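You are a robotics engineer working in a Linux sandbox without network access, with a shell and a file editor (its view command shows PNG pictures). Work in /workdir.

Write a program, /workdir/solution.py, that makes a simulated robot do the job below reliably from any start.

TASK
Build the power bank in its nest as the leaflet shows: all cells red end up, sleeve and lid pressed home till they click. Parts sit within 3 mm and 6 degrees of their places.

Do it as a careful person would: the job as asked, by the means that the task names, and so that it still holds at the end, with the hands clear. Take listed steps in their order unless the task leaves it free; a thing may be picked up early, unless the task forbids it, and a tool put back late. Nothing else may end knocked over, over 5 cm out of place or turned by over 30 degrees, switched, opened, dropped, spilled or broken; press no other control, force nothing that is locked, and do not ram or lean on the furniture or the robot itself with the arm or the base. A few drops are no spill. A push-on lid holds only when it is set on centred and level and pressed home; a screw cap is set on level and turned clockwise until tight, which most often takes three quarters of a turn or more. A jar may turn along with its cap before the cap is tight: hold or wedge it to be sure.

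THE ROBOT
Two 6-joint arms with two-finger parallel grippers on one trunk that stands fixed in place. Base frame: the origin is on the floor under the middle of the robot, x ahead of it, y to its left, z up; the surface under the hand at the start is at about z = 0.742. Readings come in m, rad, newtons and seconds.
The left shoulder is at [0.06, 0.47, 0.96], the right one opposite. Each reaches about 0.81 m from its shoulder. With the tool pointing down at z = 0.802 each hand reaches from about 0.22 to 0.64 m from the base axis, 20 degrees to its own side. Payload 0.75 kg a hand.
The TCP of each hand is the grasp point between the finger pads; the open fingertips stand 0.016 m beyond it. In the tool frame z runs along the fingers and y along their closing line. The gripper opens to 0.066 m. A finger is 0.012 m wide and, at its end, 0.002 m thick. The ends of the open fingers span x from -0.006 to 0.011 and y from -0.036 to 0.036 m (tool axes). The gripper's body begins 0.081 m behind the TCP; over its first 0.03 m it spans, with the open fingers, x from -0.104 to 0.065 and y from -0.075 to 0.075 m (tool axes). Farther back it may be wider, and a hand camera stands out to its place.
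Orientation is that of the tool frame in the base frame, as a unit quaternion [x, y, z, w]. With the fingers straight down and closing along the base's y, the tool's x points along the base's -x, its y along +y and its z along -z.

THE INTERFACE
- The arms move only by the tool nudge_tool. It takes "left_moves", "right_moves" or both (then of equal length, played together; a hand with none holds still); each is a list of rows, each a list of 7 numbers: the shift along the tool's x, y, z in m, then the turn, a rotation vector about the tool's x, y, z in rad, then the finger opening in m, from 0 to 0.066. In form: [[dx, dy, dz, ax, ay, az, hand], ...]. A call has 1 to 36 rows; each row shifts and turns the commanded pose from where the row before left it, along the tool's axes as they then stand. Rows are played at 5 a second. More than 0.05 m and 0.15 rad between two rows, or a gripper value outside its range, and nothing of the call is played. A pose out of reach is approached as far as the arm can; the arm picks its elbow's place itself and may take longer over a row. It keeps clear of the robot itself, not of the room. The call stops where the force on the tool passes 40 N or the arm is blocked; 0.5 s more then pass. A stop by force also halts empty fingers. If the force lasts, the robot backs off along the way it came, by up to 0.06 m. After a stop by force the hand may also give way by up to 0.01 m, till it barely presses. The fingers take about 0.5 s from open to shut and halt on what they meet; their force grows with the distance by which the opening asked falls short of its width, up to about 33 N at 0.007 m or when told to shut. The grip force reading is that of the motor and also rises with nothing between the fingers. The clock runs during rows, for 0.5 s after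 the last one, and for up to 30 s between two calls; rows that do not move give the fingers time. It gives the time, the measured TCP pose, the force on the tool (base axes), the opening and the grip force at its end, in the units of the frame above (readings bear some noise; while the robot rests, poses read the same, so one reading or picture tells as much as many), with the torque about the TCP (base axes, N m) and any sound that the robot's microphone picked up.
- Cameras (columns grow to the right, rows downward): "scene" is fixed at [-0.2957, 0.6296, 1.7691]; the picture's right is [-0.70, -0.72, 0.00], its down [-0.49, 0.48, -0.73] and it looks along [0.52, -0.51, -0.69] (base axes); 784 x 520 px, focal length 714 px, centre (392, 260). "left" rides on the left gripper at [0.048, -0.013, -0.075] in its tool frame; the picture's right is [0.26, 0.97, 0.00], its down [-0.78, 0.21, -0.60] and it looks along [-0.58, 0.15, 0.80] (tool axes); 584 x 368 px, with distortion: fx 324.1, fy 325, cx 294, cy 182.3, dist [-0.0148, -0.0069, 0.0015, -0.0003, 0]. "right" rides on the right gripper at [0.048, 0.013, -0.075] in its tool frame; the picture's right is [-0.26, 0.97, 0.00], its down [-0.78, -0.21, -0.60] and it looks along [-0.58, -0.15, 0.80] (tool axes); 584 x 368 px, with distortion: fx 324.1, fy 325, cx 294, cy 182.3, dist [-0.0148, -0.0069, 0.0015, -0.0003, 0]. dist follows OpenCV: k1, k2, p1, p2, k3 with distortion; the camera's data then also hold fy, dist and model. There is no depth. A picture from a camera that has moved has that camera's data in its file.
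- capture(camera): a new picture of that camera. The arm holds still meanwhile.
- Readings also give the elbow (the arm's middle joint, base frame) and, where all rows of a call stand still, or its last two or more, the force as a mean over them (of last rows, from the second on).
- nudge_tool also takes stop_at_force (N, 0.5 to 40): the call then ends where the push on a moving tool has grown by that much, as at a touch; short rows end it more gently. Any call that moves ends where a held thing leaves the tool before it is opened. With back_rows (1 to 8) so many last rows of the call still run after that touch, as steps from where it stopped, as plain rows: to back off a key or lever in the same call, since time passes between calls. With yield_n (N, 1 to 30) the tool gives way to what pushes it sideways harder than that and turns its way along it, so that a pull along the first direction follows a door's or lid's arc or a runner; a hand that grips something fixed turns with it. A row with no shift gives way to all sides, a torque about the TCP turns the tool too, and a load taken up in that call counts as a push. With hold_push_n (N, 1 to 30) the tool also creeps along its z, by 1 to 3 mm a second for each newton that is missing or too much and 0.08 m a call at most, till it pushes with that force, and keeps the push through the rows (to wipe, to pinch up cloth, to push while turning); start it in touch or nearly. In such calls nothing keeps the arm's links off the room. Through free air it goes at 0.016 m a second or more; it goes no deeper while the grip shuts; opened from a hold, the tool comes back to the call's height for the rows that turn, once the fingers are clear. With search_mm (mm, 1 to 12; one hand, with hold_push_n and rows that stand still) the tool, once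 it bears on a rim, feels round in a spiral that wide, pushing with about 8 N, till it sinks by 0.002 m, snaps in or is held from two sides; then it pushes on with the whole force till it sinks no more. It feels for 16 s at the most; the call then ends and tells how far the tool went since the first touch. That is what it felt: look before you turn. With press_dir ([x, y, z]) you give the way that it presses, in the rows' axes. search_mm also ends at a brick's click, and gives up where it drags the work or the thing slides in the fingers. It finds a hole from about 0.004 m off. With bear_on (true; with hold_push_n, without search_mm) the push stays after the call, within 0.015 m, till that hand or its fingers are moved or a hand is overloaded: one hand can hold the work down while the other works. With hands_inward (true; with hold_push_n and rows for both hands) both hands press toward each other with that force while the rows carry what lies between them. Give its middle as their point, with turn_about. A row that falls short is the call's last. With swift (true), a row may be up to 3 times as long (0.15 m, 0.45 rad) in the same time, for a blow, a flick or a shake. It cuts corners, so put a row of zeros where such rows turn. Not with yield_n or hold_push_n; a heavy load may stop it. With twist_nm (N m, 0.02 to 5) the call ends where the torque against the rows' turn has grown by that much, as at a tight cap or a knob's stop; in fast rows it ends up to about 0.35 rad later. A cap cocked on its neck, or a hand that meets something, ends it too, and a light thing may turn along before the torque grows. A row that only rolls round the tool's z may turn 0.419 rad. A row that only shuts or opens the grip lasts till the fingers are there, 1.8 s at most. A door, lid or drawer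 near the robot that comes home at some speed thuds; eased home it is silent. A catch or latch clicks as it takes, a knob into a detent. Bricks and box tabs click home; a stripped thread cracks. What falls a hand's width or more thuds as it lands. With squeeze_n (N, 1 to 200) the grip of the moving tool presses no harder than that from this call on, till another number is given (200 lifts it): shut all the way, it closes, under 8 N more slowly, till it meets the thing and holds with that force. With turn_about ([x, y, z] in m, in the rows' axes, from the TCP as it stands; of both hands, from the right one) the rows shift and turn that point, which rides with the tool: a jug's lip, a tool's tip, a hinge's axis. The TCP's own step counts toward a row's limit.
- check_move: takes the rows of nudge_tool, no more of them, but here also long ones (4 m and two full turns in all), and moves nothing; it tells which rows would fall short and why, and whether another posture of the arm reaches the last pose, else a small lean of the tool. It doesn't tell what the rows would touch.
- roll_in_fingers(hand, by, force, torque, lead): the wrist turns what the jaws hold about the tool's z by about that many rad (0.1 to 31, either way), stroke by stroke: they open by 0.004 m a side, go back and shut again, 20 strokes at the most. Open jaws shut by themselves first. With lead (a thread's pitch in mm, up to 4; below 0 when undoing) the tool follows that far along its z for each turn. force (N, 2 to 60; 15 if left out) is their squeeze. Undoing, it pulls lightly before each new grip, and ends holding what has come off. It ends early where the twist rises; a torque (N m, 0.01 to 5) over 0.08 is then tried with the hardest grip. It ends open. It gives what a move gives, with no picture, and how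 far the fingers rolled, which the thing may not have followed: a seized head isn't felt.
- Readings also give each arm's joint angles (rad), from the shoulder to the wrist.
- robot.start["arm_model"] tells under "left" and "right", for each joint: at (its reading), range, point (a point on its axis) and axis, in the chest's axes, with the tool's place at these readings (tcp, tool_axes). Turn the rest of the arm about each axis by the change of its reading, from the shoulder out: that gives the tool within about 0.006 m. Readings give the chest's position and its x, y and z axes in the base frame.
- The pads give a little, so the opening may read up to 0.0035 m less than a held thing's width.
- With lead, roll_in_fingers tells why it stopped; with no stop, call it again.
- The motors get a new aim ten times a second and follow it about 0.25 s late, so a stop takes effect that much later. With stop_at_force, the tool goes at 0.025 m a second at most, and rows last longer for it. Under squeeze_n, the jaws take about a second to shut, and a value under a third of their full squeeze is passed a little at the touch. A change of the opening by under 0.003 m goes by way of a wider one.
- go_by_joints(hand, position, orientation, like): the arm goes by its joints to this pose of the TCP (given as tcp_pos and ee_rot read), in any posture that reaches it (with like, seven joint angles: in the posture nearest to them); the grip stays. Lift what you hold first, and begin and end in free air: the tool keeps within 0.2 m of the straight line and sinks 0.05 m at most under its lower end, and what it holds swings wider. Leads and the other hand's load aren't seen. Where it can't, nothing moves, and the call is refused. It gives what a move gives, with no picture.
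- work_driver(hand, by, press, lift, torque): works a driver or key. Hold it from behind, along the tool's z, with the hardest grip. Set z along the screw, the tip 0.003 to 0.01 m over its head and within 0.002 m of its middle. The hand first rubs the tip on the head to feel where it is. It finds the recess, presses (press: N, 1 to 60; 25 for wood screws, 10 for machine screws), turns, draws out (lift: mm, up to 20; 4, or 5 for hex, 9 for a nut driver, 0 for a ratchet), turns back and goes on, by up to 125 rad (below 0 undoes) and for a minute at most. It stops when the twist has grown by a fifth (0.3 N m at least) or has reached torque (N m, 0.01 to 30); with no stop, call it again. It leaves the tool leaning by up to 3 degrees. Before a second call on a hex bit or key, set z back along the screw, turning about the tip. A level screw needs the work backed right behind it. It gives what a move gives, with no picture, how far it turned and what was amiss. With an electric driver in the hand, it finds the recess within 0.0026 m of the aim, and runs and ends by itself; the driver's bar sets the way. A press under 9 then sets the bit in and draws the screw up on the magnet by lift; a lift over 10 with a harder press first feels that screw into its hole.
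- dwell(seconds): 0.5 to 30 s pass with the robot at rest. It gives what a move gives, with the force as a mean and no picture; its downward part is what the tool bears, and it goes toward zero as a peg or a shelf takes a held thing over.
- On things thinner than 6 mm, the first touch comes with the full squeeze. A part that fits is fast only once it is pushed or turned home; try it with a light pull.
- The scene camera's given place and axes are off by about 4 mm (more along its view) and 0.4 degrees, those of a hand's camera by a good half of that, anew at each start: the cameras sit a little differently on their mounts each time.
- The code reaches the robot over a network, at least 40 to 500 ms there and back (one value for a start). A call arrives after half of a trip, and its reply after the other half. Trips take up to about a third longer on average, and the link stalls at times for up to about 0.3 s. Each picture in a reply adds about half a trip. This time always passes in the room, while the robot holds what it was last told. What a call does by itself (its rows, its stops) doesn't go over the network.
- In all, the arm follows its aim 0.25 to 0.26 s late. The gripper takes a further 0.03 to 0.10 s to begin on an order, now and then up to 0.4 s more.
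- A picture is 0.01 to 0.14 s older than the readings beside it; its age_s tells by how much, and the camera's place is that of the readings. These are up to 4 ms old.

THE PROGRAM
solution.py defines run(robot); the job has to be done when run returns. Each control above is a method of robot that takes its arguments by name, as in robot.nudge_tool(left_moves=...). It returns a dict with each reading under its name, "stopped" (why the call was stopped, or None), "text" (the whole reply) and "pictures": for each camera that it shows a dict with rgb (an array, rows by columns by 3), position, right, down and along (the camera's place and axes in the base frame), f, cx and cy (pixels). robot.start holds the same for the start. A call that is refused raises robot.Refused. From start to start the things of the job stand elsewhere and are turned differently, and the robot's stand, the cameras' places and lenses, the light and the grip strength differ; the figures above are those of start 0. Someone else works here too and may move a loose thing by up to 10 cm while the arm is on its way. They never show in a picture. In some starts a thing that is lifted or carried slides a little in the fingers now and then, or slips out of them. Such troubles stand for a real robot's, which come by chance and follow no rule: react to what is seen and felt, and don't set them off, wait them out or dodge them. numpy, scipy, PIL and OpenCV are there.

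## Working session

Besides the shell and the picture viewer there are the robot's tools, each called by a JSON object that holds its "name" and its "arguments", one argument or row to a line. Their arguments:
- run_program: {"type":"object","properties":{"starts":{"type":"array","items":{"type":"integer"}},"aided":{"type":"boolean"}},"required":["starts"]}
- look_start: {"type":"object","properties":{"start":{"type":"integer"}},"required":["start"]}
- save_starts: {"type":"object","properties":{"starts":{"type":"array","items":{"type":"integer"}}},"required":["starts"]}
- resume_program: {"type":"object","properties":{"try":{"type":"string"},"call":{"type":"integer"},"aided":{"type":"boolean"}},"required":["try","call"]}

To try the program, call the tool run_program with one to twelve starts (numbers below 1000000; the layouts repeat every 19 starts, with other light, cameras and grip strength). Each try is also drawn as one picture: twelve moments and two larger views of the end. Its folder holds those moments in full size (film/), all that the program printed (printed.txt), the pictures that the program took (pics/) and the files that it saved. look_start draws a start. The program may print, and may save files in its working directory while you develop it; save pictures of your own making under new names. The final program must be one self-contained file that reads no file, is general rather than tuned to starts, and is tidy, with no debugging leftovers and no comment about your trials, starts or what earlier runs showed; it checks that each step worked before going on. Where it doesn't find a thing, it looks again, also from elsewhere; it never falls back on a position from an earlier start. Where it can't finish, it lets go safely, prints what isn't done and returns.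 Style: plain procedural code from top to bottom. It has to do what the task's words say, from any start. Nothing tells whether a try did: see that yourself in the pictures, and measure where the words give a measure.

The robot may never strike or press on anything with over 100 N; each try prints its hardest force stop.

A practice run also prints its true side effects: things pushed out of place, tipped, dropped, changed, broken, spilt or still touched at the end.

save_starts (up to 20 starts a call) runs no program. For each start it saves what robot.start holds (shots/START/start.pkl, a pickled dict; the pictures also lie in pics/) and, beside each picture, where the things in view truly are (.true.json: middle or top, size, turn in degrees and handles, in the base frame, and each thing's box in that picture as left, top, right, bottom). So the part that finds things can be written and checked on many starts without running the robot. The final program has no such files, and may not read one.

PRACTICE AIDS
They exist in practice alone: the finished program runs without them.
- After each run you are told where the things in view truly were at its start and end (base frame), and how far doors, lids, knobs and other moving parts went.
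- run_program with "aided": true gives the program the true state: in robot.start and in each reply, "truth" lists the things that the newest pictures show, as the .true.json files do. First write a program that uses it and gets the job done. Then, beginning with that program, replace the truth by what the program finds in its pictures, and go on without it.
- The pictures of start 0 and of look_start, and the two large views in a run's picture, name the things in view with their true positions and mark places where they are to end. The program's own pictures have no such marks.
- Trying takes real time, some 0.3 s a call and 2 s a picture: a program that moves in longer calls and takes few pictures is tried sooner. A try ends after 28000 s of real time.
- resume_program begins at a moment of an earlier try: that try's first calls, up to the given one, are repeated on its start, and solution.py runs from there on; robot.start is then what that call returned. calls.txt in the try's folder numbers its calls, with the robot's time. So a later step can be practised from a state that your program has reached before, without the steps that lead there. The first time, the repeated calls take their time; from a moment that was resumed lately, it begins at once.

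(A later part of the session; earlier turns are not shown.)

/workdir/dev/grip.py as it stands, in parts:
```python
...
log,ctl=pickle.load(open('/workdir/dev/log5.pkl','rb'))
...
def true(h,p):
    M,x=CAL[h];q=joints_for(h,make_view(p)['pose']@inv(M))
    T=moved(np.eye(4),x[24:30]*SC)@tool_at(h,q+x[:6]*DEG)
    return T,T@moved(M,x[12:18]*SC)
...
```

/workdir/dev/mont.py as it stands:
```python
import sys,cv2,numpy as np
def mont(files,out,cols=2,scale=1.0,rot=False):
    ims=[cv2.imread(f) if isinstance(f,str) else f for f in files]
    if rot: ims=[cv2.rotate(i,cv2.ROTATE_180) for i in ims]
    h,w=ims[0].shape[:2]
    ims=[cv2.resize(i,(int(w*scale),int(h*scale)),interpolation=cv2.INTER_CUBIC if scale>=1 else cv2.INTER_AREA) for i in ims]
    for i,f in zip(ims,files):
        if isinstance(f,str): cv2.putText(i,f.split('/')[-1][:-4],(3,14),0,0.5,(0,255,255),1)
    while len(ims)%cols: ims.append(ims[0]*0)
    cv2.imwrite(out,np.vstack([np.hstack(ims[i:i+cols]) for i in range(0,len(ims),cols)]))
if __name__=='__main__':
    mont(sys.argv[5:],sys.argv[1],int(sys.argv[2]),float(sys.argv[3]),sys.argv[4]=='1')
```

View /workdir/start0/pics/000_scene.png

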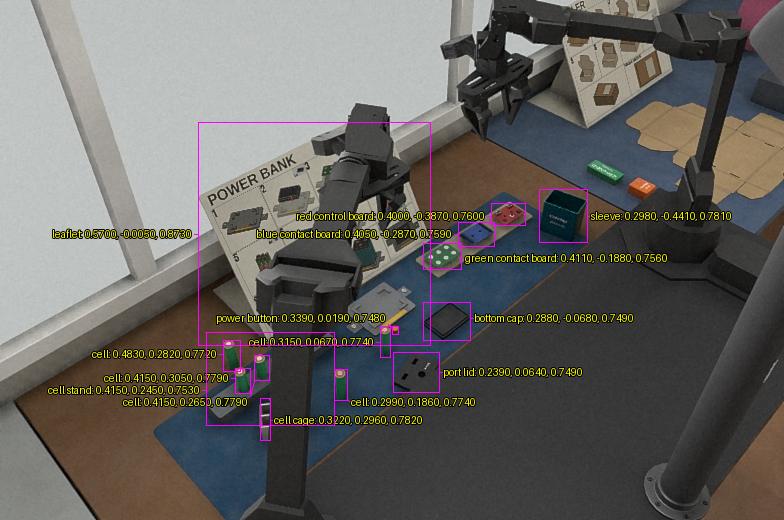

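```bash
cd /workdir; cat dev/fitmodels.py dev/kin.py dev/nests.py; ls shots/3 shots/3/pics; python3 -c "
import json
d=json.load(open('shots/3/pics/000_scene.true.json'))
print(d if isinstance(d,dict) else d[:3])"
```

```text
import sys
sys.path.insert(0,'/workdir/dev')
from trk import *
from mont import mont
from types import SimpleNamespace as NS
L=pickle.load(open('/workdir/dev/log4.pkl','rb'))
def nest(p):
    p=NS(**p)
    s=rim(0,0,p.L,p.W,p.r,0,BRIGHTER)+solid(0,0,p.L,p.W,p.r,-7,0)+rim(0,p.sy,p.sl,p.sw,0,p.sz)
    for k in (1,-1):
        s+=rim(k*(p.tx-15),0,30,p.tw,0,p.tz,BRIGHTER)+solid(k*(p.tx-15),0,30,p.tw,0,-7,p.tz)+ring(k*p.bx,0,p.bd,p.bz)
        for m in (1,-1):
            s+=rim(k*p.ax,m*p.ay,p.aw,p.al,0,p.h,BRIGHTER)+solid(k*p.ax,m*p.ay,p.aw,p.al,0,0,p.h)
            s+=rim(k*p.cx,m*p.cy,p.cl,p.aw,0,p.h,BRIGHTER)+solid(k*p.cx,m*p.cy,p.cl,p.aw,0,0,p.h)
    return shape(s)
def cage(p):
    p=NS(**p)
    s=rim(0,0,p.L,p.W,p.r,p.H,BRIGHTER)+rim(0,0,p.L,p.W,p.r,0,BRIGHTER)+flanks(0,0,p.L,p.W,p.r,0,p.H,BRIGHTER)+walls(p.L,p.W,2,0,p.H,p.r)+solid(0,0,66,2,0,0,p.H)
    for i in (-1,0,1):
        for j in (-1,1): s+=rim(i*p.px,j*p.py/2,p.q,p.q,0,p.H,DARKER)
    for k in (-1,1):
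        s+=solid(k*11,0,2,44,0,0,p.H)+solid(k*p.sx,0,p.d,p.d,p.d/2,0,p.T)+flanks(k*p.sx,0,p.d,p.d,p.d/2,p.H,p.T)+ring(k*p.sx,0,p.d,p.T,BRIGHTER)
    return shape(s)
def cell(p):
    p=NS(**p)
    return shape(ring(0,0,p.D,p.H)+ring(0,0,p.D,0)+flanks(0,0,p.D,p.D,p.D/2,0,p.H)+solid(0,0,p.D,p.D,p.D/2,0,p.H)+ring(0,0,p.R,p.H)+ring(0,0,p.w,p.wz,BRIGHTER))
def lid(p):
    p=NS(**p)
    s=rim(0,0,p.L,p.W,p.r,13)+rim(0,0,p.L,p.W,p.r,p.z)+solid(0,0,p.L,p.W,p.r,p.z,13)+ring(p.hx,p.hy,p.hd,13,DARKER)
    for k in (-1,1): s+=rim(k*p.ux,p.uy,p.ul,p.uw,0,13,DARKER)
    for k in range(4): s+=ring(p.lx+k*p.lp,p.ly,2.9,13,BRIGHTER)
    return shape(s)
def cap(p):
    p=NS(**p)
    return shape(rim(0,0,p.L,p.W,p.r,p.h)+rim(0,0,p.L,p.W,p.r,0)+solid(0,0,p.L,p.W,p.r,0,p.h)+rim(0,0,p.l,p.w,p.r2,p.H)+rim(0,0,p.l,p.w,p.r2,p.h,DARKER)+rim(0,0,p.il,p.iw,0,p.H,DARKER)+rim(0,0,p.il,p.iw,0,p.f+0.0,BRIGHTER)+walls(p.l,p.w,(p.l-p.il)/2,p.h,p.H)) if p.f>=p.h else \
      shape(rim(0,0,p.L,p.W,p.r,p.h)+rim(0,0,p.L,p.W,p.r,0)+solid(0,0,p.L,p.W,p.r,0,p.f)+walls(p.L,p.W,(p.L-p.il)/2,0,p.h,p.r)+rim(0,0,p.l,p.w,p.r2,p.H)+rim(0,0,p.l,p.w,p.r2,p.h,DARKER)+rim(0,0,p.il,p.iw,0,p.H,DARKER)+rim(0,0,p.il,p.iw,0,p.f+0.0,BRIGHTER)+walls(p.l,p.w,(p.l-p.il)/2,p.h,p.H))
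def green(p):
    p=NS(**p)
    s=rim(0,0,p.L,p.W,p.r,1.6)+solid(0,0,p.L,p.W,p.r,0,1.6)
    for i in (-1,0,1):
        for j in (-1,1): s+=ring(i*p.px,j*p.py/2,p.d,p.z,BRIGHTER)
    return shape(s)
def blue(p):
    p=NS(**p)
    s=rim(0,0,p.L,p.W,p.r,1.6)+solid(0,0,p.L,p.W,p.r,0,1.6)
    for k in (-1,1): s+=ring(k*p.hx,0,p.d,1.6,DARKER)+rim(k*p.bx,0,p.bw,p.bl,0,p.bz)+rim(k*p.bx,0,p.bw,p.bl,0,1.6,DARKER)+solid(k*p.bx,0,p.bw,p.bl,0,1.6,p.bz)
    return shape(s)
def red(p):
    p=NS(**p)
    s=rim(0,0,p.L,p.W,p.r,1.6)+solid(0,0,p.L,p.W,p.r,0,1.6)
    for k in (-1,1): s+=ring(k*p.hx,0,p.d,1.6,DARKER)+rim(k*p.ux,p.uy,p.ul,p.uw,0,p.uz,BRIGHTER)+solid(k*p.ux,p.uy,p.ul,p.uw,0,1.6,p.uz)
    s+=rim(p.ax,p.ay,p.aw,p.aw,0,p.az)+solid(p.ax,p.ay,p.aw,p.aw,0,0,p.az)+rim(p.bx,p.by,p.bw,p.bw,0,p.bz)+solid(p.bx,p.by,p.bw,p.bw,0,0,p.bz)
    s+=rim(0,p.sy,p.sw,p.sw,0,p.sz,BRIGHTER)+solid(0,p.sy,p.sw,p.sw,0,0,p.sz)+ring(0,p.sy,p.td,p.tz,DARKER)+solid(0,p.sy,p.td,p.td,p.td/2,0,p.tz)+ring(0,p.sy,p.td,p.sz,DARKER)
    return shape(s)
def sleeve(p):
    p=NS(**p)
    return shape(rim(0,0,p.L,p.W,p.r,p.H,BRIGHTER)+rim(0,0,p.il,p.iw,p.ir,p.H,DARKER)+rim(0,0,p.L,p.W,p.r,0)+flanks(0,0,p.L,p.W,p.r,0,p.H)+walls(p.L,p.W,2,0,p.H,p.r))
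SPEC=dict(
 nest=(nest,dict(L=110,W=90,r=5,sy=-39,sl=60,sw=8,sz=0.1,tx=77,tw=23,tz=-3,bx=67,bd=9,bz=-1,ax=41.5,ay=22.5,aw=5,al=20,h=3,cx=31,cy=30.5,cl=16),'L sz',(0.39,-0.008,0.749),-90),
 cage=(cage,dict(L=68,W=46,r=1.5,H=38,px=22,py=22,q=20,sx=11,d=4,T=80),'L',(0.322,0.296,0.742),54),
 cell=(cell,dict(D=18.4,H=64.5,R=15.5,w=8,wz=65),'H',(0.299,0.186,0.742),0),
 lid=(lid,dict(L=76,W=54,r=4,z=5,hx=0,hy=-12,hd=14,ux=19,uy=12,ul=14,uw=7,lx=14,lp=4.5,ly=-12),'L',(0.239,0.064,0.742),-74),
 cap=(cap,dict(L=76,W=54,r=4,h=7,l=72,w=50,r2=1.6,H=13,il=69,iw=47,f=7),'L',(0.288,-0.068,0.742),90),
 green=(green,dict(L=68,W=46,r=2,px=22,py=22,d=10,z=2.4),'L',(0.411,-0.188,0.755),-93),
 blue=(blue,dict(L=66,W=44,r=2,hx=11,d=5.6,bx=28,bw=5,bl=38,bz=6.5),'L',(0.405,-0.287,0.7565),-93),
 red=(red,dict(L=66,W=44,r=2,hx=11,d=5.6,ux=19,uy=12,ul=14,uw=7,uz=9,ax=-21,ay=-11,aw=9,az=3,bx=22,by=-11,bw=9,bz=5,sy=-12,sw=7.5,sz=4,td=4.5,tz=8),'L',(0.4,-0.387,0.755),-93),
 sleeve=(sleeve,dict(L=76,W=54,r=4,H=79,il=72.4,iw=50.4,ir=2),'L',(0.298,-0.441,0.742),-167))
if __name__=='__main__':
  for name in sys.argv[1:]:
    build,par,fixed,c,yaw=SPEC[name]
    idx=[i for i,l in enumerate(L) if l[0]==name]
    V=[make_view(L[i][2]) for i in idx];T0=level(c,yaw*DEG)
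    res=[coarse(v,build(par),T0,60) for v in V]
    print(name,np.round([r[1] for r in res],2))
    Ts=[r[0] for r in res];free=[k for k in par if k not in fixed.split()]
    par,Ts=bundle(build,par,free,V,Ts,5,3.0)
    par,Ts=bundle(build,par,free,V,Ts,6,2.0)
    for i,T in zip(idx,Ts): print(i,L[i][1],step_between(T0,T)*np.repeat([1000,1/DEG],3))
    pickle.dump((par,idx,Ts),open(f'/workdir/dev/fit_{name}.pkl','wb'))
    mont([overlay(v,[(build(par),T)]) for v,T in list(zip(V,Ts))[-6:]],f'/workdir/v/fit_{name}.png',3)
import sys
sys.path.insert(0,'/workdir/dev')
from trk import *
exec(open('/workdir/src/c_arm.py').read())
from fitmodels import SPEC,L
from scipy.optimize import least_squares
from base import pose_of
st=pickle.load(open('/workdir/shots/0/start.pkl','rb'))
for l in L[::9]:
    h=l[1];q=joints_for(h,pose_of(l[3],h));print(h,q,l[3][h+'_joint angles'])
def torques(h,q):
    T,ax,pt=chain(h,q)
    ms=[(0.8,(pt[1]+pt[2])/2+0*pt[0],2),(0.75,(pt[2]+pt[3])/2,3),(0.8,pt[3]+T[:3,2]*0.08-T[:3,0]*0.01,6)]
    t=np.zeros(6)
    for m,c,n in ms: t[:n]+=(np.cross(c-pt[:n],[0,0,-9.81*m])*ax[:n]).sum(1)
    return t
for h in HANDS:
    D=[]
    for name in SPEC:
        if name=='cell': continue
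        par,idx,Ts=pickle.load(open(f'/workdir/dev/fit_{name}.pkl','rb'))
        for i,T in zip(idx,Ts):
            if L[i][1]==h:
                C=make_view(L[i][2])['pose'];tool=pose_of(L[i][3],h)
                D.append((name,C,inv(C)@T,inv(tool)@C,i))
    M=D[0][3].copy();M=moved(M,np.mean([step_between(M,d[3]) for d in D],0))
    print(h,'mount',M,np.std([step_between(M,d[3]) for d in D],0)*1000)
    names=sorted({d[0] for d in D})
    Q=[joints_for(h,d[1]@inv(M)) for d in D];TQ=[torques(h,q) for q in Q]
    prev=[joints_for(h,pose_of(L[d[4]-1][3],h)) for d in D]
    for use in ('o','os','osb','osbl'):
      def f(x,show=False):
        r=[];E=[]
        for d,q,tq,pq in zip(D,Q,TQ,prev):
            qq=q+x[:6]*DEG+('s' in use)*x[6:12]*tq*DEG+('b' in use)*x[18:24]*DEG*np.sign(q-pq)
            O=tool_at(h,qq)@moved(M,x[12:18]*np.repeat([MM,DEG],3))@d[2]
            if 'l' in use: O=moved(np.eye(4),x[24:30]*np.repeat([MM,DEG],3))@O
            k=30+4*names.index(d[0]);sp=SPEC[d[0]]
            e=step_between(level(np.array(sp[3])+x[k:k+3]*MM,(sp[4]+x[k+3])*DEG),O)/np.repeat([MM,DEG],3)
            E.append(e);r+=list(e/np.repeat([0.7,0.25],3))
        for j,n in enumerate(names): r+=list(x[30+4*j:][:4]/((30,30,2,3) if n=='nest' else (.4,.4,.5,.3)))
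        r+=list(x[:6]/4)+list(x[6:12]/2)+list(x[12:18]/np.repeat([2,.25],3))+list(x[18:24]/1)+list(x[24:30]/np.repeat([3,.3],3))
        return np.array(E) if show else np.array(r)
      x=least_squares(f,np.zeros(30+4*len(names))).x
      print(use,'rms',f(x,True).std(0),'\n  off',x[:6],'sag',x[6:12],'mount',x[12:18],'\n  back',x[18:24],'base',x[24:30],'nest',x[30+4*names.index('nest'):][:4])
    pickle.dump((M,x),open(f'/workdir/dev/cal0_{h}.pkl','wb'))
import sys,json
sys.path.insert(0,'/workdir/dev')
from trk import *
exec(open('/workdir/src/c_arm.py').read())
from fitmodels import SPEC
from mont import mont
par=pickle.load(open('/workdir/dev/fit_nest.pkl','rb'))[0];form=SPEC['nest'][0](par)
out=[];N={}
for s in range(19):
    d=pickle.load(open(f'/workdir/shots/{s}/start.pkl','rb'));v=make_view(d['pictures']['scene'])
    th=[t for c in ('scene','left','right') for t in json.load(open(f'/workdir/shots/{s}/pics/000_{c}.true.json'))['things']]
    xs=np.arange(0.2,0.75,0.001);ys=np.arange(-0.35,0.25,0.001)
    X,Y=np.meshgrid(xs,ys,indexing='ij');P=np.dstack([X,Y,X*0+0.748])
    top=sample(v['image'],project(v,v['pose'],P))
    r,g,b=top.transpose(2,0,1);yl=(np.minimum(r,g)-b)/(r+g+b+30)
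    k=cv2.blur(yl,(50,6))-cv2.blur(yl,(70,24))
    i,j=np.unravel_index(k.argmax(),k.shape)
    c=np.array([xs[i]+0.04,ys[j],0.748])
    T,q=max([fit1(v,form,level(c+(0,dy,0),-90*DEG),(4,3,3,2,2,2),prior=(0.01,0.03)) for dy in (-.02,-.01,0,.01,.02)],key=lambda x:x[1])
    lf=[t for t in th if t['name']=='leaflet']
    dl=[np.hypot(*(T[:2,3]-SHOULDER[h][:2])) for h in HANDS]
    print(s,T[:3,3],round(yaw_of(T)/DEG,1),round(q,2),'leaflet-nest',np.array(lf[0]['centre'])-T[:3,3] if lf else '',np.round(dl,3))
    N[s]=T
    if s in (3,13,14,15,17,18,7,8): out.append(overlay(v,[(form,T)],pad=45)[::-1,::-1])
mont(out,'/workdir/v/a.png',4,0.75)
pickle.dump(N,open('/workdir/dev/nests.pkl','wb'))
shots/3:
pics
start.pkl

shots/3/pics:
000_left.json
000_left.png
000_left.true.json
000_right.json
000_right.png
000_right.true.json
000_scene.json
000_scene.png
000_scene.true.json
{'time_s': 0.0, 'things': [{'name': 'bottom cap', 'centre': [0.389, 0.126, 0.749], 'size': [0.076, 0.054, 0.013], 'yaw': -121.0, 'tilt': 0, 'foot_top_z': [0.742, 0.755], 'box': [395, 309, 450, 351]}, {'name': 'green contact board', 'centre': [0.514, -0.225, 0.756], 'size': [0.068, 0.046, 0.003], 'yaw': -94.0, 'tilt': 0, 'foot_top_z': [0.755, 0.758], 'box': [418, 188, 446, 210]}, {'name': 'cell cage', 'centre': [0.385, 0.392, 0.782], 'size': [0.068, 0.046, 0.08], 'yaw': -170.0, 'tilt': 0, 'foot_top_z': [0.742, 0.822], 'box': [311, 427, 373, 487]}, {'name': 'cell', 'centre': [0.603, 0.346, 0.749], 'size': [0.018, 0.018, 0.065], 'yaw': -93.0, 'tilt': 90, 'foot_top_z': [0.736, 0.762], 'box': [211, 366, 252, 394]}, {'name': 'cell', 'centre': [0.447, 0.31, 0.774], 'size': [0.018, 0.018, 0.065], 'yaw': -27.0, 'tilt': 0, 'foot_top_z': [0.742, 0.807], 'box': [324, 369, 340, 407]}, {'name': 'cell', 'centre': [0.611, 0.234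, 0.749], 'size': [0.018, 0.018, 0.065], 'yaw': 93.0, 'tilt': 90, 'foot_top_z': [0.736, 0.762], 'box': [251, 318, 291, 340]}, {'name': 'cell', 'centre': [0.519, 0.161, 0.779], 'size': [0.018, 0.018, 0.065], 'yaw': 30.0, 'tilt': 0, 'foot_top_z': [0.747, 0.812], 'box': [334, 286, 347, 315]}, {'name': 'cell', 'centre': [0.543, 0.017, 0.756], 'size': [0.018, 0.018, 0.065], 'yaw': -103.0, 'tilt': 82, 'foot_top_z': [0.738, 0.773], 'box': [352, 250, 387, 272]}, {'name': 'cell', 'centre': [0.503, -0.039, 0.781], 'size': [0.018, 0.018, 0.065], 'yaw': 166.0, 'tilt': 0, 'foot_top_z': [0.748, 0.813], 'box': [396, 223, 407, 255]}, {'name': 'blue contact board', 'centre': [0.508, -0.325, 0.759], 'size': [0.066, 0.044, 0.008], 'yaw': -94.0, 'tilt': 0, 'foot_top_z': [0.755, 0.763], 'box': [439, 168, 461, 182]}, {'name': 'power button', 'centre': [0.435, -0.264, 0.748], 'size': [0.012, 0.012, 0.012], 'yaw': -80.0, 'tilt': 0, 'foot_top_z': [0.742, 0.753]}, {'name': 'sleeve', 'centre': [0.38, -0.367, 0.781], 'size': [0.076, 0.054, 0.079], 'yaw': -52.0, 'tilt': 0, 'foot_top_z': [0.742, 0.821], 'box': [499, 146, 537, 197]}, {'name': 'port lid', 'centre': [0.375, -0.034, 0.749], 'size': [0.076, 0.054, 0.013], 'yaw': -89.0, 'tilt': 0, 'foot_top_z': [0.742, 0.755], 'box': [443, 255, 484, 292]}, {'name': 'cell stand', 'centre': [0.519, 0.181, 0.753], 'size': [0.25, 0.044, 0.023], 'yaw': -90.0, 'tilt': 0, 'foot_top_z': [0.742, 0.765], 'box': [281, 270, 381, 386]}, {'name': 'board rest', 'centre': [0.508, -0.325, 0.748], 'size': [0.29, 0.07, 0.013], 'yaw': -94.0, 'tilt': 0, 'foot_top_z': [0.742, 0.755], 'box': [411, 164, 470, 219]}, {'name': 'leaflet', 'centre': [0.668, -0.026, 0.873], 'size': [0.42, 0.193, 0.265], 'yaw': -91.0, 'tilt': 0, 'foot_top_z': [0.74, 1.005], 'box': [202, 65, 413, 320]}]}
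```

```bash
cd /workdir; cat > dev/maps.py <<'E'
import json,pickle,cv2,numpy as np,sys
sys.path.insert(0,'dev')
from mont import mont
N=pickle.load(open('dev/nests.pkl','rb'))
COL={'bottom cap':(60,60,60),'green contact board':(0,160,0),'cell cage':(200,0,200),'cell':(0,0,255),'blue contact board':(255,0,0),'power button':(0,140,255),'sleeve':(128,128,0),'port lid':(0,0,0),'cell stand':(150,150,150),'board rest':(150,200,200),'leaflet':(180,180,180),'red control board':(0,0,160)}
def things(s):
    out=[]
    for c in ('scene','left','right'):
        for t in json.load(open(f'shots/{s}/pics/000_{c}.true.json'))['things']:
            if not any(o['name']==t['name'] and o['centre']==t['centre'] for o in out): out.append(t)
    return out
if __name__=='__main__':
  ims=[]
  S=420
  for s in range(19):
    im=np.full((250,490,3),255,'u1')
    def px(p): return (int((0.52-p[1])*S),int((0.76-p[0])*S))
    def rect(c,l,w,yaw,col,th=1):
        a=np.radians(yaw);R=np.array([[np.cos(a),-np.sin(a)],[np.sin(a),np.cos(a)]])
        P=[px(np.array(c[:2])+R@(np.array(k)*(l/2,w/2))) for k in ((1,1),(-1,1),(-1,-1),(1,-1))]
        cv2.polylines(im,[np.array(P)],True,col,th,cv2.LINE_AA)
    for y in (.47,-.47): cv2.circle(im,px((0.06,y)),int(0.6*S),(220,220,255),1)
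    rect(N[s][:3,3],.11,.092,-90,(0,200,200),2)
    th=things(s)
    for t in th:
        if t['name'] not in COL: continue
        if t['name']=='cell' and t['tilt']>30: rect(t['centre'],.065,.018,t['yaw'],(255,100,0),2)
        elif t['name'] in('cell','power button'): cv2.circle(im,px(t['centre']),4,COL[t['name']],-1)
        else:
            rect(t['centre'],t['size'][0],t['size'][1],t['yaw'],COL[t['name']],1 if t['size'][0]>.1 else 2)
            if t['name'] in('bottom cap','port lid'): cv2.putText(im,t['name'].split()[1][0],np.array(px(t['centre']))+(-4,4),0,.4,(0,0,0))
    cv2.putText(im,f"{s} n={len([t for t in th if t['name'] in COL])}",(3,14),0,.5,(0,0,0));cv2.rectangle(im,(0,0),(489,249),(0,0,0))
    ims.append(im)
  mont(ims,'v/maps.png',4)
E
python3 dev/maps.py
```

```text
(no output)
```

View /workdir/v/maps.png

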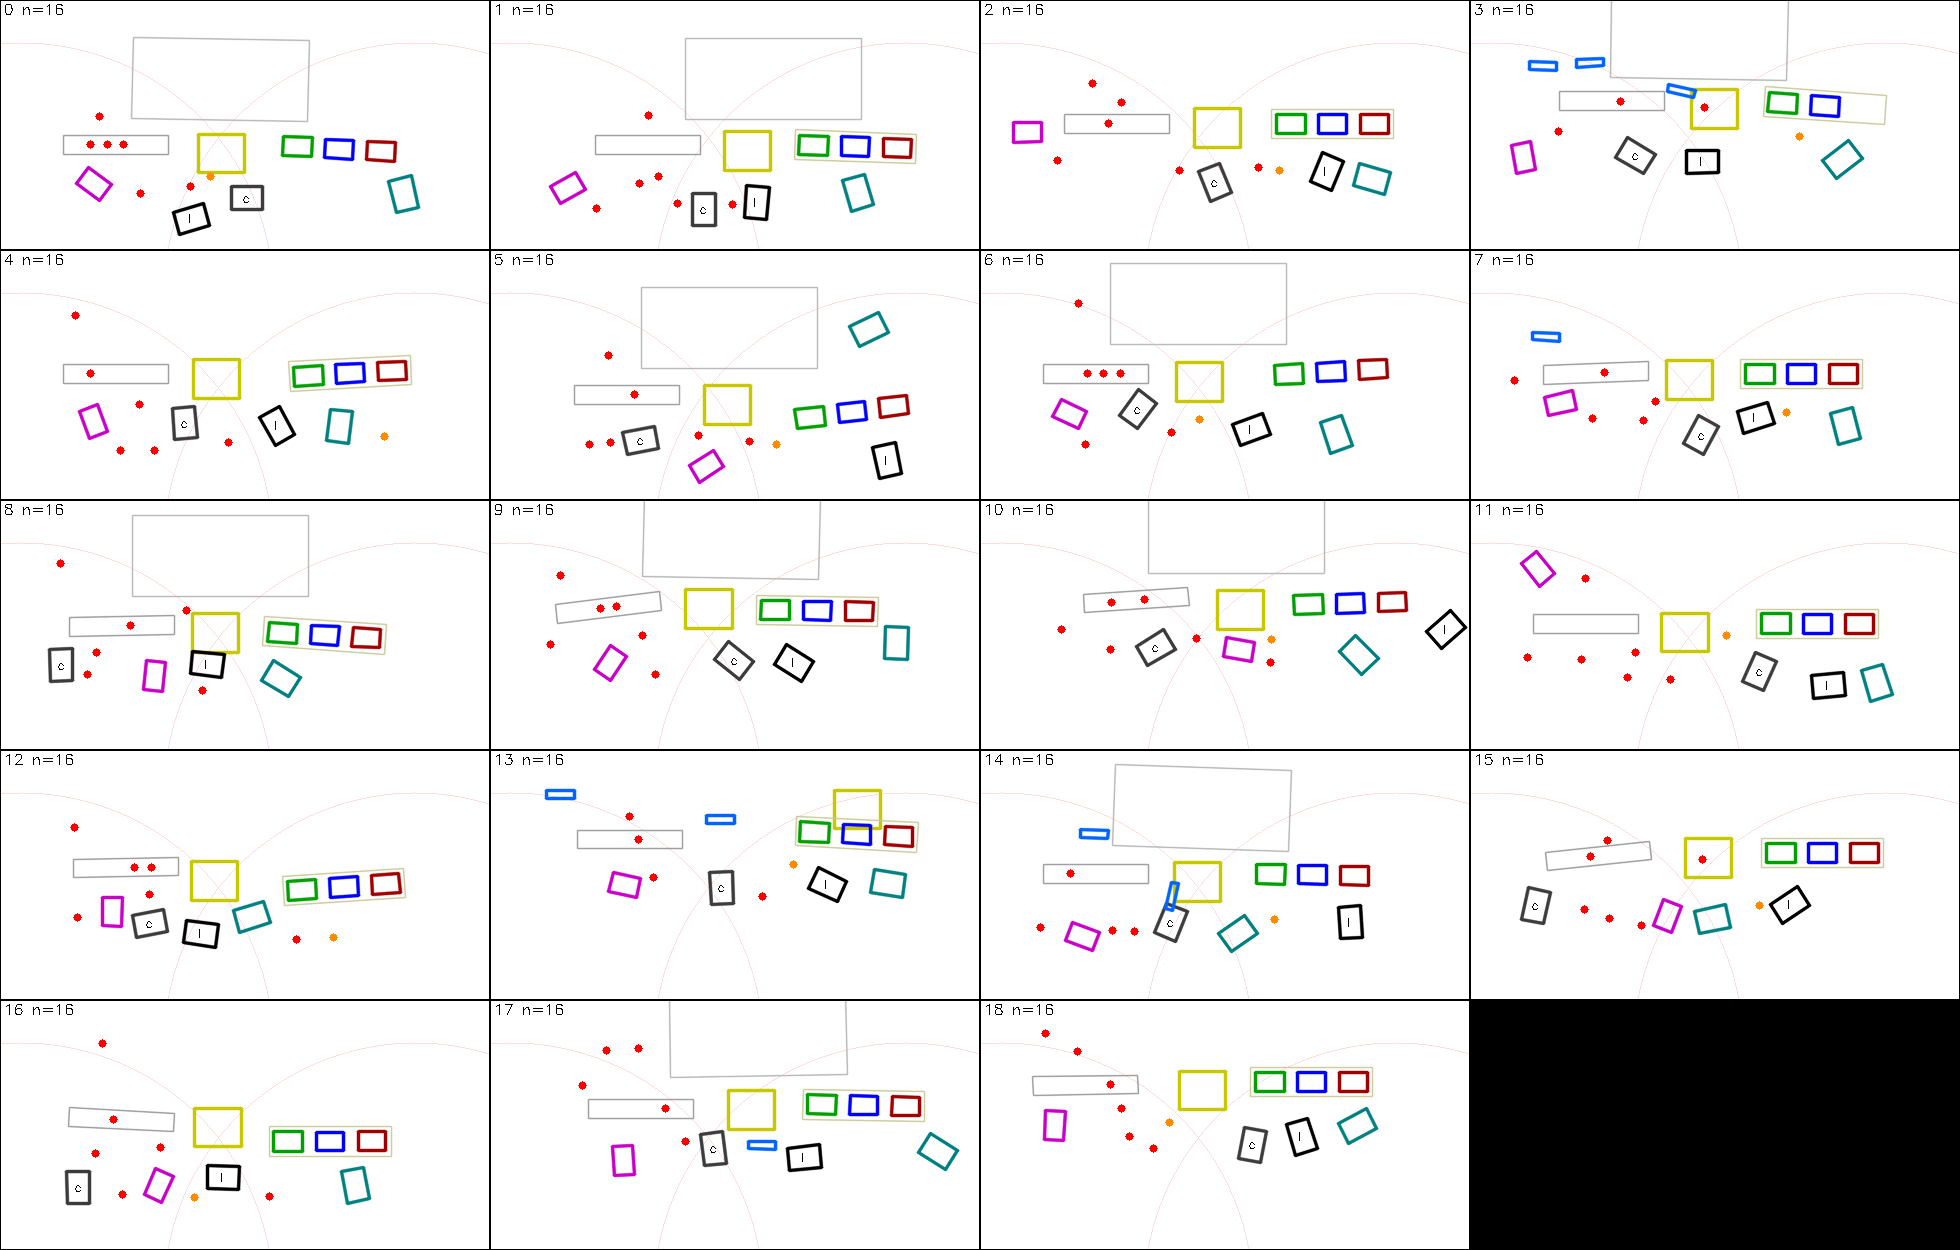

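```bash
cd /workdir; python3 - <<'E'
import pickle,numpy as np,sys,cv2
sys.path.insert(0,'dev')
from mont import mont
ims=[]
for s in range(19):
    d=pickle.load(open(f'shots/{s}/start.pkl','rb'))
    if s<19: print(s,d['chest position'],np.round(d['chest axes'],4).ravel()[[1,2,5]],np.round(d['arm_model']['left'][[k for k in d['arm_model']['left'] if k not in('tcp','tool_axes')][0]][1]['point'],4) if 0 else '',d['left_tcp_pos'],d['right_tcp_pos'])
    if s<16: ims.append(d['pictures']['left' if s%2 else 'right']['rgb'][::-1,::-1,::-1].copy())
print(d['arm_model']['right'])
mont(ims,'v/a.png',4,0.75)
L=pickle.load(open('dev/log5.pkl','rb'))
print(type(L),len(L),[ (l[0],l[1]) if isinstance(l,(list,tuple)) else 0 for l in L][:60] if isinstance(L,list) else L.keys())
E
cat dev/grip.py | head -40
```

```text
0 [-0.0, -0.0, 0.9598] [0.0004 0.     0.    ]  [0.3448, 0.0736, 1.0239] [0.3472, -0.232, 1.0766]
1 [0.0, -0.0, 0.9598] [0. 0. 0.]  [0.2842, 0.0481, 1.0779] [0.351, -0.2252, 1.0256]
2 [0.0001, 0.0002, 0.9599] [0. 0. 0.]  [0.3345, 0.1113, 1.0021] [0.3696, -0.1935, 1.0335]
3 [0.0, -0.0001, 0.9599] [0. 0. 0.]  [0.3282, 0.1284, 0.986] [0.3195, -0.1507, 1.0303]
4 [0.0001, -0.0, 0.9599] [0. 0. 0.]  [0.3158, 0.1585, 1.0637] [0.3131, -0.1622, 1.0413]
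5 [-0.0001, 0.0001, 0.96] [0.0004 0.     0.    ]  [0.3882, 0.1506, 0.9505] [0.3773, -0.1766, 0.9878]
6 [0.0, 0.0001, 0.96] [0. 0. 0.]  [0.3328, 0.1156, 0.987] [0.3296, -0.1252, 1.0373]
7 [0.0001, -0.0, 0.9601] [0. 0. 0.]  [0.3334, 0.1154, 1.0363] [0.3282, -0.1289, 0.9855]
8 [0.0001, -0.0002, 0.96] [0. 0. 0.]  [0.3761, 0.3186, 0.981] [0.2855, -0.0371, 1.0645]
9 [-0.0001, -0.0001, 0.96] [0. 0. 0.]  [0.2692, 0.1042, 1.0657] [0.407, -0.2612, 1.0085]
10 [0.0001, -0.0, 0.9598] [0. 0. 0.]  [0.3375, 0.1033, 1.0426] [0.2646, -0.1158, 1.0785]
11 [0.0001, -0.0001, 0.9599] [0. 0. 0.]  [0.3391, 0.0981, 1.0258] [0.4145, -0.2938, 1.0047]
12 [-0.0002, -0.0, 0.96] [0. 0. 0.]  [0.3664, 0.199, 1.0308] [0.3362, -0.1085, 1.0492]
13 [0.0, -0.0, 0.96] [0. 0. 0.]  [0.346, 0.0667, 1.0314] [0.3592, -0.2121, 1.0148]
14 [0.0001, -0.0001, 0.96] [0. 0. 0.]  [0.4242, 0.3035, 1.0156] [0.3411, -0.0891, 1.0241]
15 [-0.0001, -0.0004, 0.9601] [0. 0. 0.]  [0.4638, 0.3321, 0.9878] [0.3897, -0.1456, 0.9756]
16 [0.0001, 0.0001, 0.9599] [0.0004 0.     0.    ]  [0.3245, 0.1402, 1.0491] [0.3286, -0.1282, 1.047]
17 [0.0001, -0.0, 0.96] [0. 0. 0.]  [0.3475, 0.0588, 1.0071] [0.3608, -0.2651, 0.9931]
18 [-0.0002, -0.0001, 0.9601] [0. 0. 0.]  [0.3279, 0.1317, 1.0512] [0.3566, -0.2161, 1.0039]
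{'at': [0.70808, 0.12758, 0.0, 1.59855, -0.00035, 1.43169, 0.70337], 'range': [[-3.05433, 3.05433], [-1.81514, 1.22173], [0.0, 0.0], [0.03491, 3.10669], [-3.05433, 3.05433], [-1.8326, 2.19911], [-3.05433, 3.05433]], 'point': [[0.06, -0.47, -0.048], [0.06, -0.47, 0.0], [0.06, -0.47, 0.0], [0.1339, -0.4068, 0.29], [0.284, -0.2782, 0.259], [0.359, -0.214, 0.2436], [0.3577, -0.2151, 0.1388]], 'axis': [[0.0, 0.0, 1.0], [-0.6504, 0.7596, 0.0], [0.0, 0.0, 0.0], [-0.6504, 0.7596, 0.0], [0.7505, 0.6426, -0.1547], [-0.6504, 0.7596, -0.0003], [-0.0121, -0.0108, -0.9999]], 'slides': [False, False, False, False, False, False, False], 'tcp': [0.3567, -0.2161, 0.0439], 'tool_axes': [[-0.9999, -0.0039, 0.0113], [-0.0041, 0.9999, -0.0107], [-0.0113, -0.0108, -0.9999]]}
import sys
sys.path.insert(0,'/workdir/dev')
from trk import *
exec(open('/workdir/src/c_arm.py').read())
from mont import mont
log,ctl=pickle.load(open('/workdir/dev/log5.pkl','rb'))
CAL={h:pickle.load(open(f'/workdir/dev/cal0_{h}.pkl','rb')) for h in HANDS}
SC=np.repeat([MM,DEG],3)
def true(h,p):
    M,x=CAL[h];q=joints_for(h,make_view(p)['pose']@inv(M))
    T=moved(np.eye(4),x[24:30]*SC)@tool_at(h,q+x[:6]*DEG)
    return T,T@moved(M,x[12:18]*SC)
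def rect(l,axis,val,r0,r1,res):
    v=make_view(l[2]);C=true('left',l[2])[1];T=true('right',l[3])[0]
    a=np.arange(*r0,res);z=np.arange(*r1,res);A,Z=np.meshgrid(a,z)
    P=np.dstack([A,A*0+val,Z] if axis=='y' else [A*0+val,A,Z])*MM
    u=project(v,C,apply(T,P)).astype('f4')
    im=cv2.remap((255*(v['rgb'][:,:,::-1]/255)**0.6).astype('u1'),u[...,0],u[...,1],cv2.INTER_CUBIC)
    st=10 if res<0.25 else 20
    for x in range(-300,300,st):
        for y in range(-300,300,st): cv2.circle(im,(int((x-r0[0])/res),int((y-r1[0])/res)),2 if x*y==0 else 1,(0,255,255),-1)
    return im
if __name__=='__main__':
    print([(l[0],l[1],l[4]['right_opening']) for l in log])
    a=[rect(log[1],'y',12,(-45,45),(-90,30),0.2),rect(log[2],'y',2,(-45,45),(-90,30),0.2),rect(log[3],'x',0,(-65,65),(-90,30),0.2)]
    b=[rect(log[2],'y',0,(-130,80),(-200,30),0.38),rect(log[5],'x',0,(-100,100),(-200,30),0.38),rect(log[5],'x',0,(-47,47),(-91,30),0.2)]
    a=np.hstack(a);b=np.hstack([x[:600] for x in b]);w=min(a.shape[1],b.shape[1])
    cv2.imwrite('/workdir/v/a.png',np.vstack([a[:,:w],b[:,:w]]))Traceback (most recent call last):
  File "<stdin>", line 12, in <module>
AttributeError: 'tuple' object has no attribute 'keys'
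```

View /workdir/v/a.png

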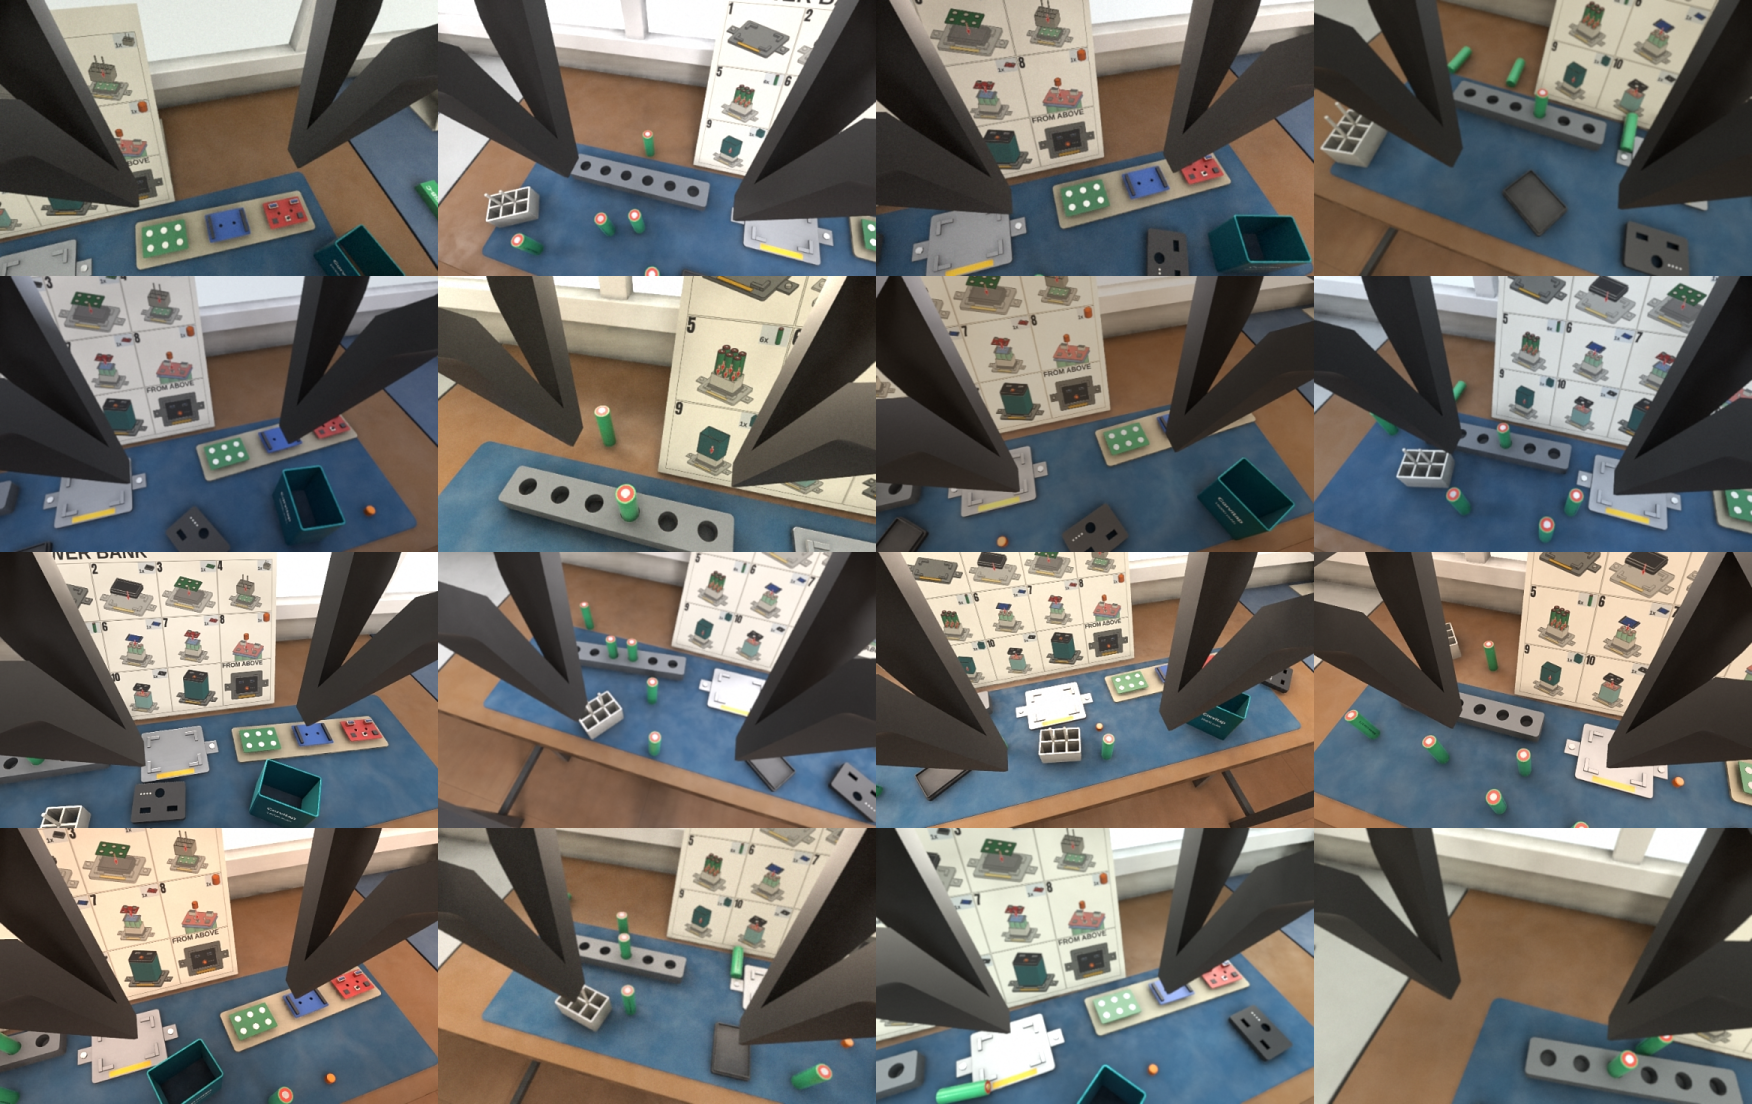

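```bash
cd /workdir; python3 - <<'E'
import sys
sys.path.insert(0,'dev')
from grip import *
for i,l in enumerate(log): print(i,l[0],l[1],l[4]['right_opening'],l[4]['left_opening'])
idx=[i for i,l in enumerate(log) if l[1]=='right']
ims=[(255*(log[i][2]['rgb'][:,:,::-1]/255)**0.6).astype('u1') for i in idx]
mont(ims[:6],'v/a.png',2,1.5,True)
E
```

```text
0 0 0.066 0.066 0.066
1 0 0.02 0.0203 0.066
2 0 0.0 0.0 0.066
3 90 0.066 0.066 0.066
4 90 0.02 0.02 0.066
5 90 0.0 0.0 0.066
6 180 0.066 0.0659 0.066
7 180 0.02 0.0203 0.066
8 180 0.0 0.0 0.066
9 45 0.066 0.0659 0.066
10 None 0.055 0.0549 0.055
11 None 0.045 0.0449 0.045
12 None 0.03 0.0299 0.03
13 None 0.012 0.012 0.012
14 None 0.066 0.066 0.066Traceback (most recent call last):
  File "<stdin>", line 7, in <module>
  File "/workdir/dev/mont.py", line 5, in mont
    h,w=ims[0].shape[:2]
        ~~~^^^
IndexError: list index out of range
```

View /workdir/v/a.png

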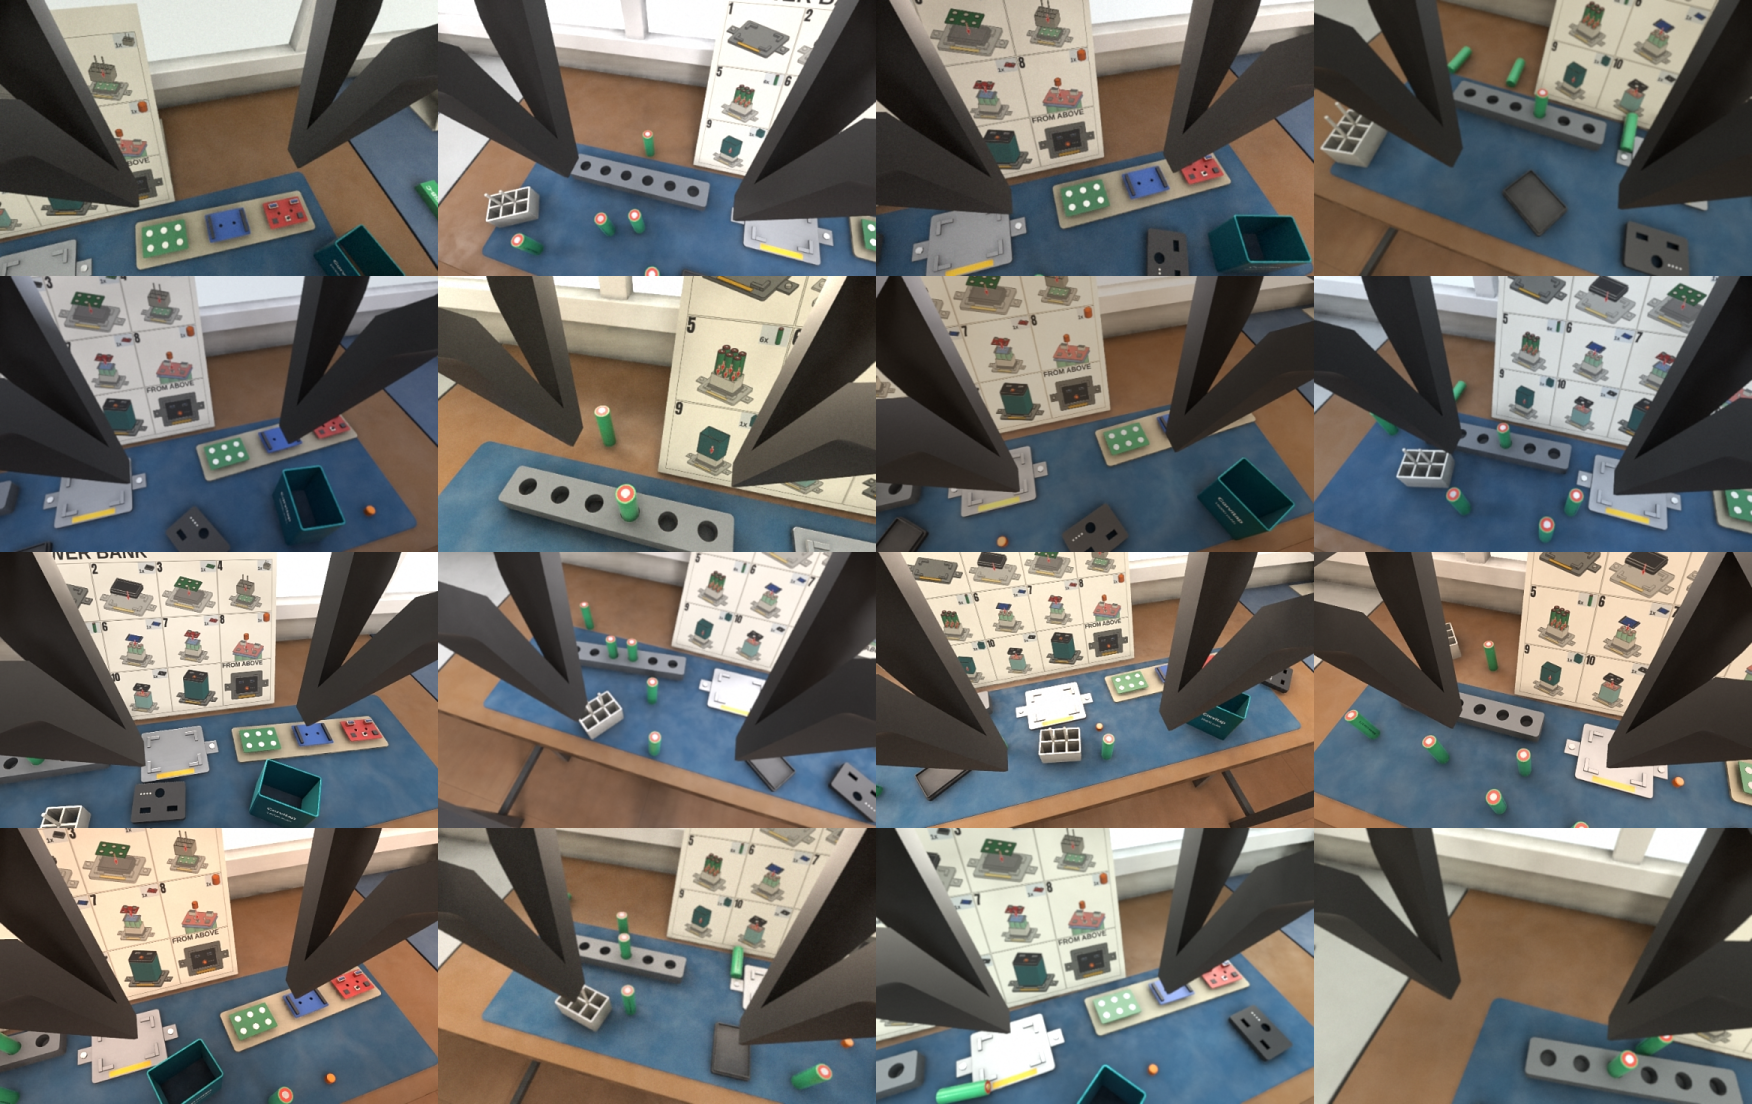

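```bash
cd /workdir; cat dev/e3.py | head -50; python3 - <<'E'
import sys
sys.path.insert(0,'dev')
from grip import *
print([type(x) for x in log[10]], [type(x) for x in log[0]])
ims=[]
for i in (14,12):
  for k in (2,3):
    im=(255*(log[i][k]['rgb'][:,:,::-1]/255)**0.55).astype('u1')
    im=cv2.resize(im,None,fx=1.5,fy=1.5,interpolation=cv2.INTER_CUBIC)
    for x in range(0,584,50):
        for y in range(0,368,50): cv2.circle(im,(int(x*1.5),int(y*1.5)),1,(0,255,255),-1)
    ims.append(im)
mont(ims,'v/b.png',2,1)
E
```

```text
def strip(r): return {k:v for k,v in r.items() if k not in('pictures','text','truth')}
def run(robot):
    A={h:Arm(robot,h) for h in ('left','right')}
    L,R=A['left'],A['right']
    log=[];ctl=[]
    R.go(tool_pose([0.30,-0.12,0.92],0,0))
    L.go(tool_pose([0.30,0.2,1.0],0,0))
    L.go(tool_pose([0.32,0.12,0.95],-90,50))
    for az in (0,90,180,45):
        R.go(tool_pose([0.30,-0.10,0.92],az if az<180 else 179,0))
        for op in (0.066,0.02,0.0):
            if az==45 and op!=0.066: continue
            R.op=op; R.go(R.cmd); r=robot.dwell(seconds=0.8)
            p=robot.capture(camera='left')['pictures']['left']; p2=robot.capture(camera='right')['pictures']['right']
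            log.append((az,op,p,p2,strip(r)))
        R.op=0.066
    R.go(tool_pose([0.30,-0.10,0.92],0,0))
    L.go(tool_pose([0.30,0.25,1.0],0,0))
    for op in (0.055,0.045,0.03,0.012,0.066):
        R.op=op;L.op=op;R.go(R.cmd);L.go(L.cmd);r=robot.dwell(seconds=0.8)
        log.append((None,op,robot.capture(camera='left')['pictures']['left'],robot.capture(camera='right')['pictures']['right'],strip(r)))
    T0=tool_pose([0.39,-0.08,0.87],90,25)
    R.go(T0)
    q=joints_for('right',T0)
    def step(dq,n=1,extra=0):
        nonlocal q
        rows=[]
        for i in range(n):
            q=q+dq/n;T=tool_at('right',q);rows+=rows_between(R.cmd,T,0.066);R.cmd=T
        rows+=[[0,0,0,0,0,0,0.066]]*extra
        r=robot.nudge_tool(right_moves=rows);ctl.append((q.copy(),strip(r)))
    for sg in (1,-1,1):
        for i in range(12): step(sg*np.array([1,-1,1,1,1,1])*0.003)
    for i in range(3):
        r=robot.dwell(seconds=2);ctl.append((q.copy(),strip(r)))
    rng=np.random.default_rng(0)
    for i in range(24):
        step(rng.choice([-1,1],6)*rng.uniform(0.0,0.025,6)-0.3*(q-joints_for('right',T0)),1+2*(i%2))
        if i%4==0: r=robot.dwell(seconds=1);ctl.append((q.copy(),strip(r)))
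    pickle.dump((log,ctl),open('log.pkl','wb'))
[<class 'NoneType'>, <class 'float'>, <class 'dict'>, <class 'dict'>, <class 'dict'>] [<class 'int'>, <class 'float'>, <class 'dict'>, <class 'dict'>, <class 'dict'>]
```

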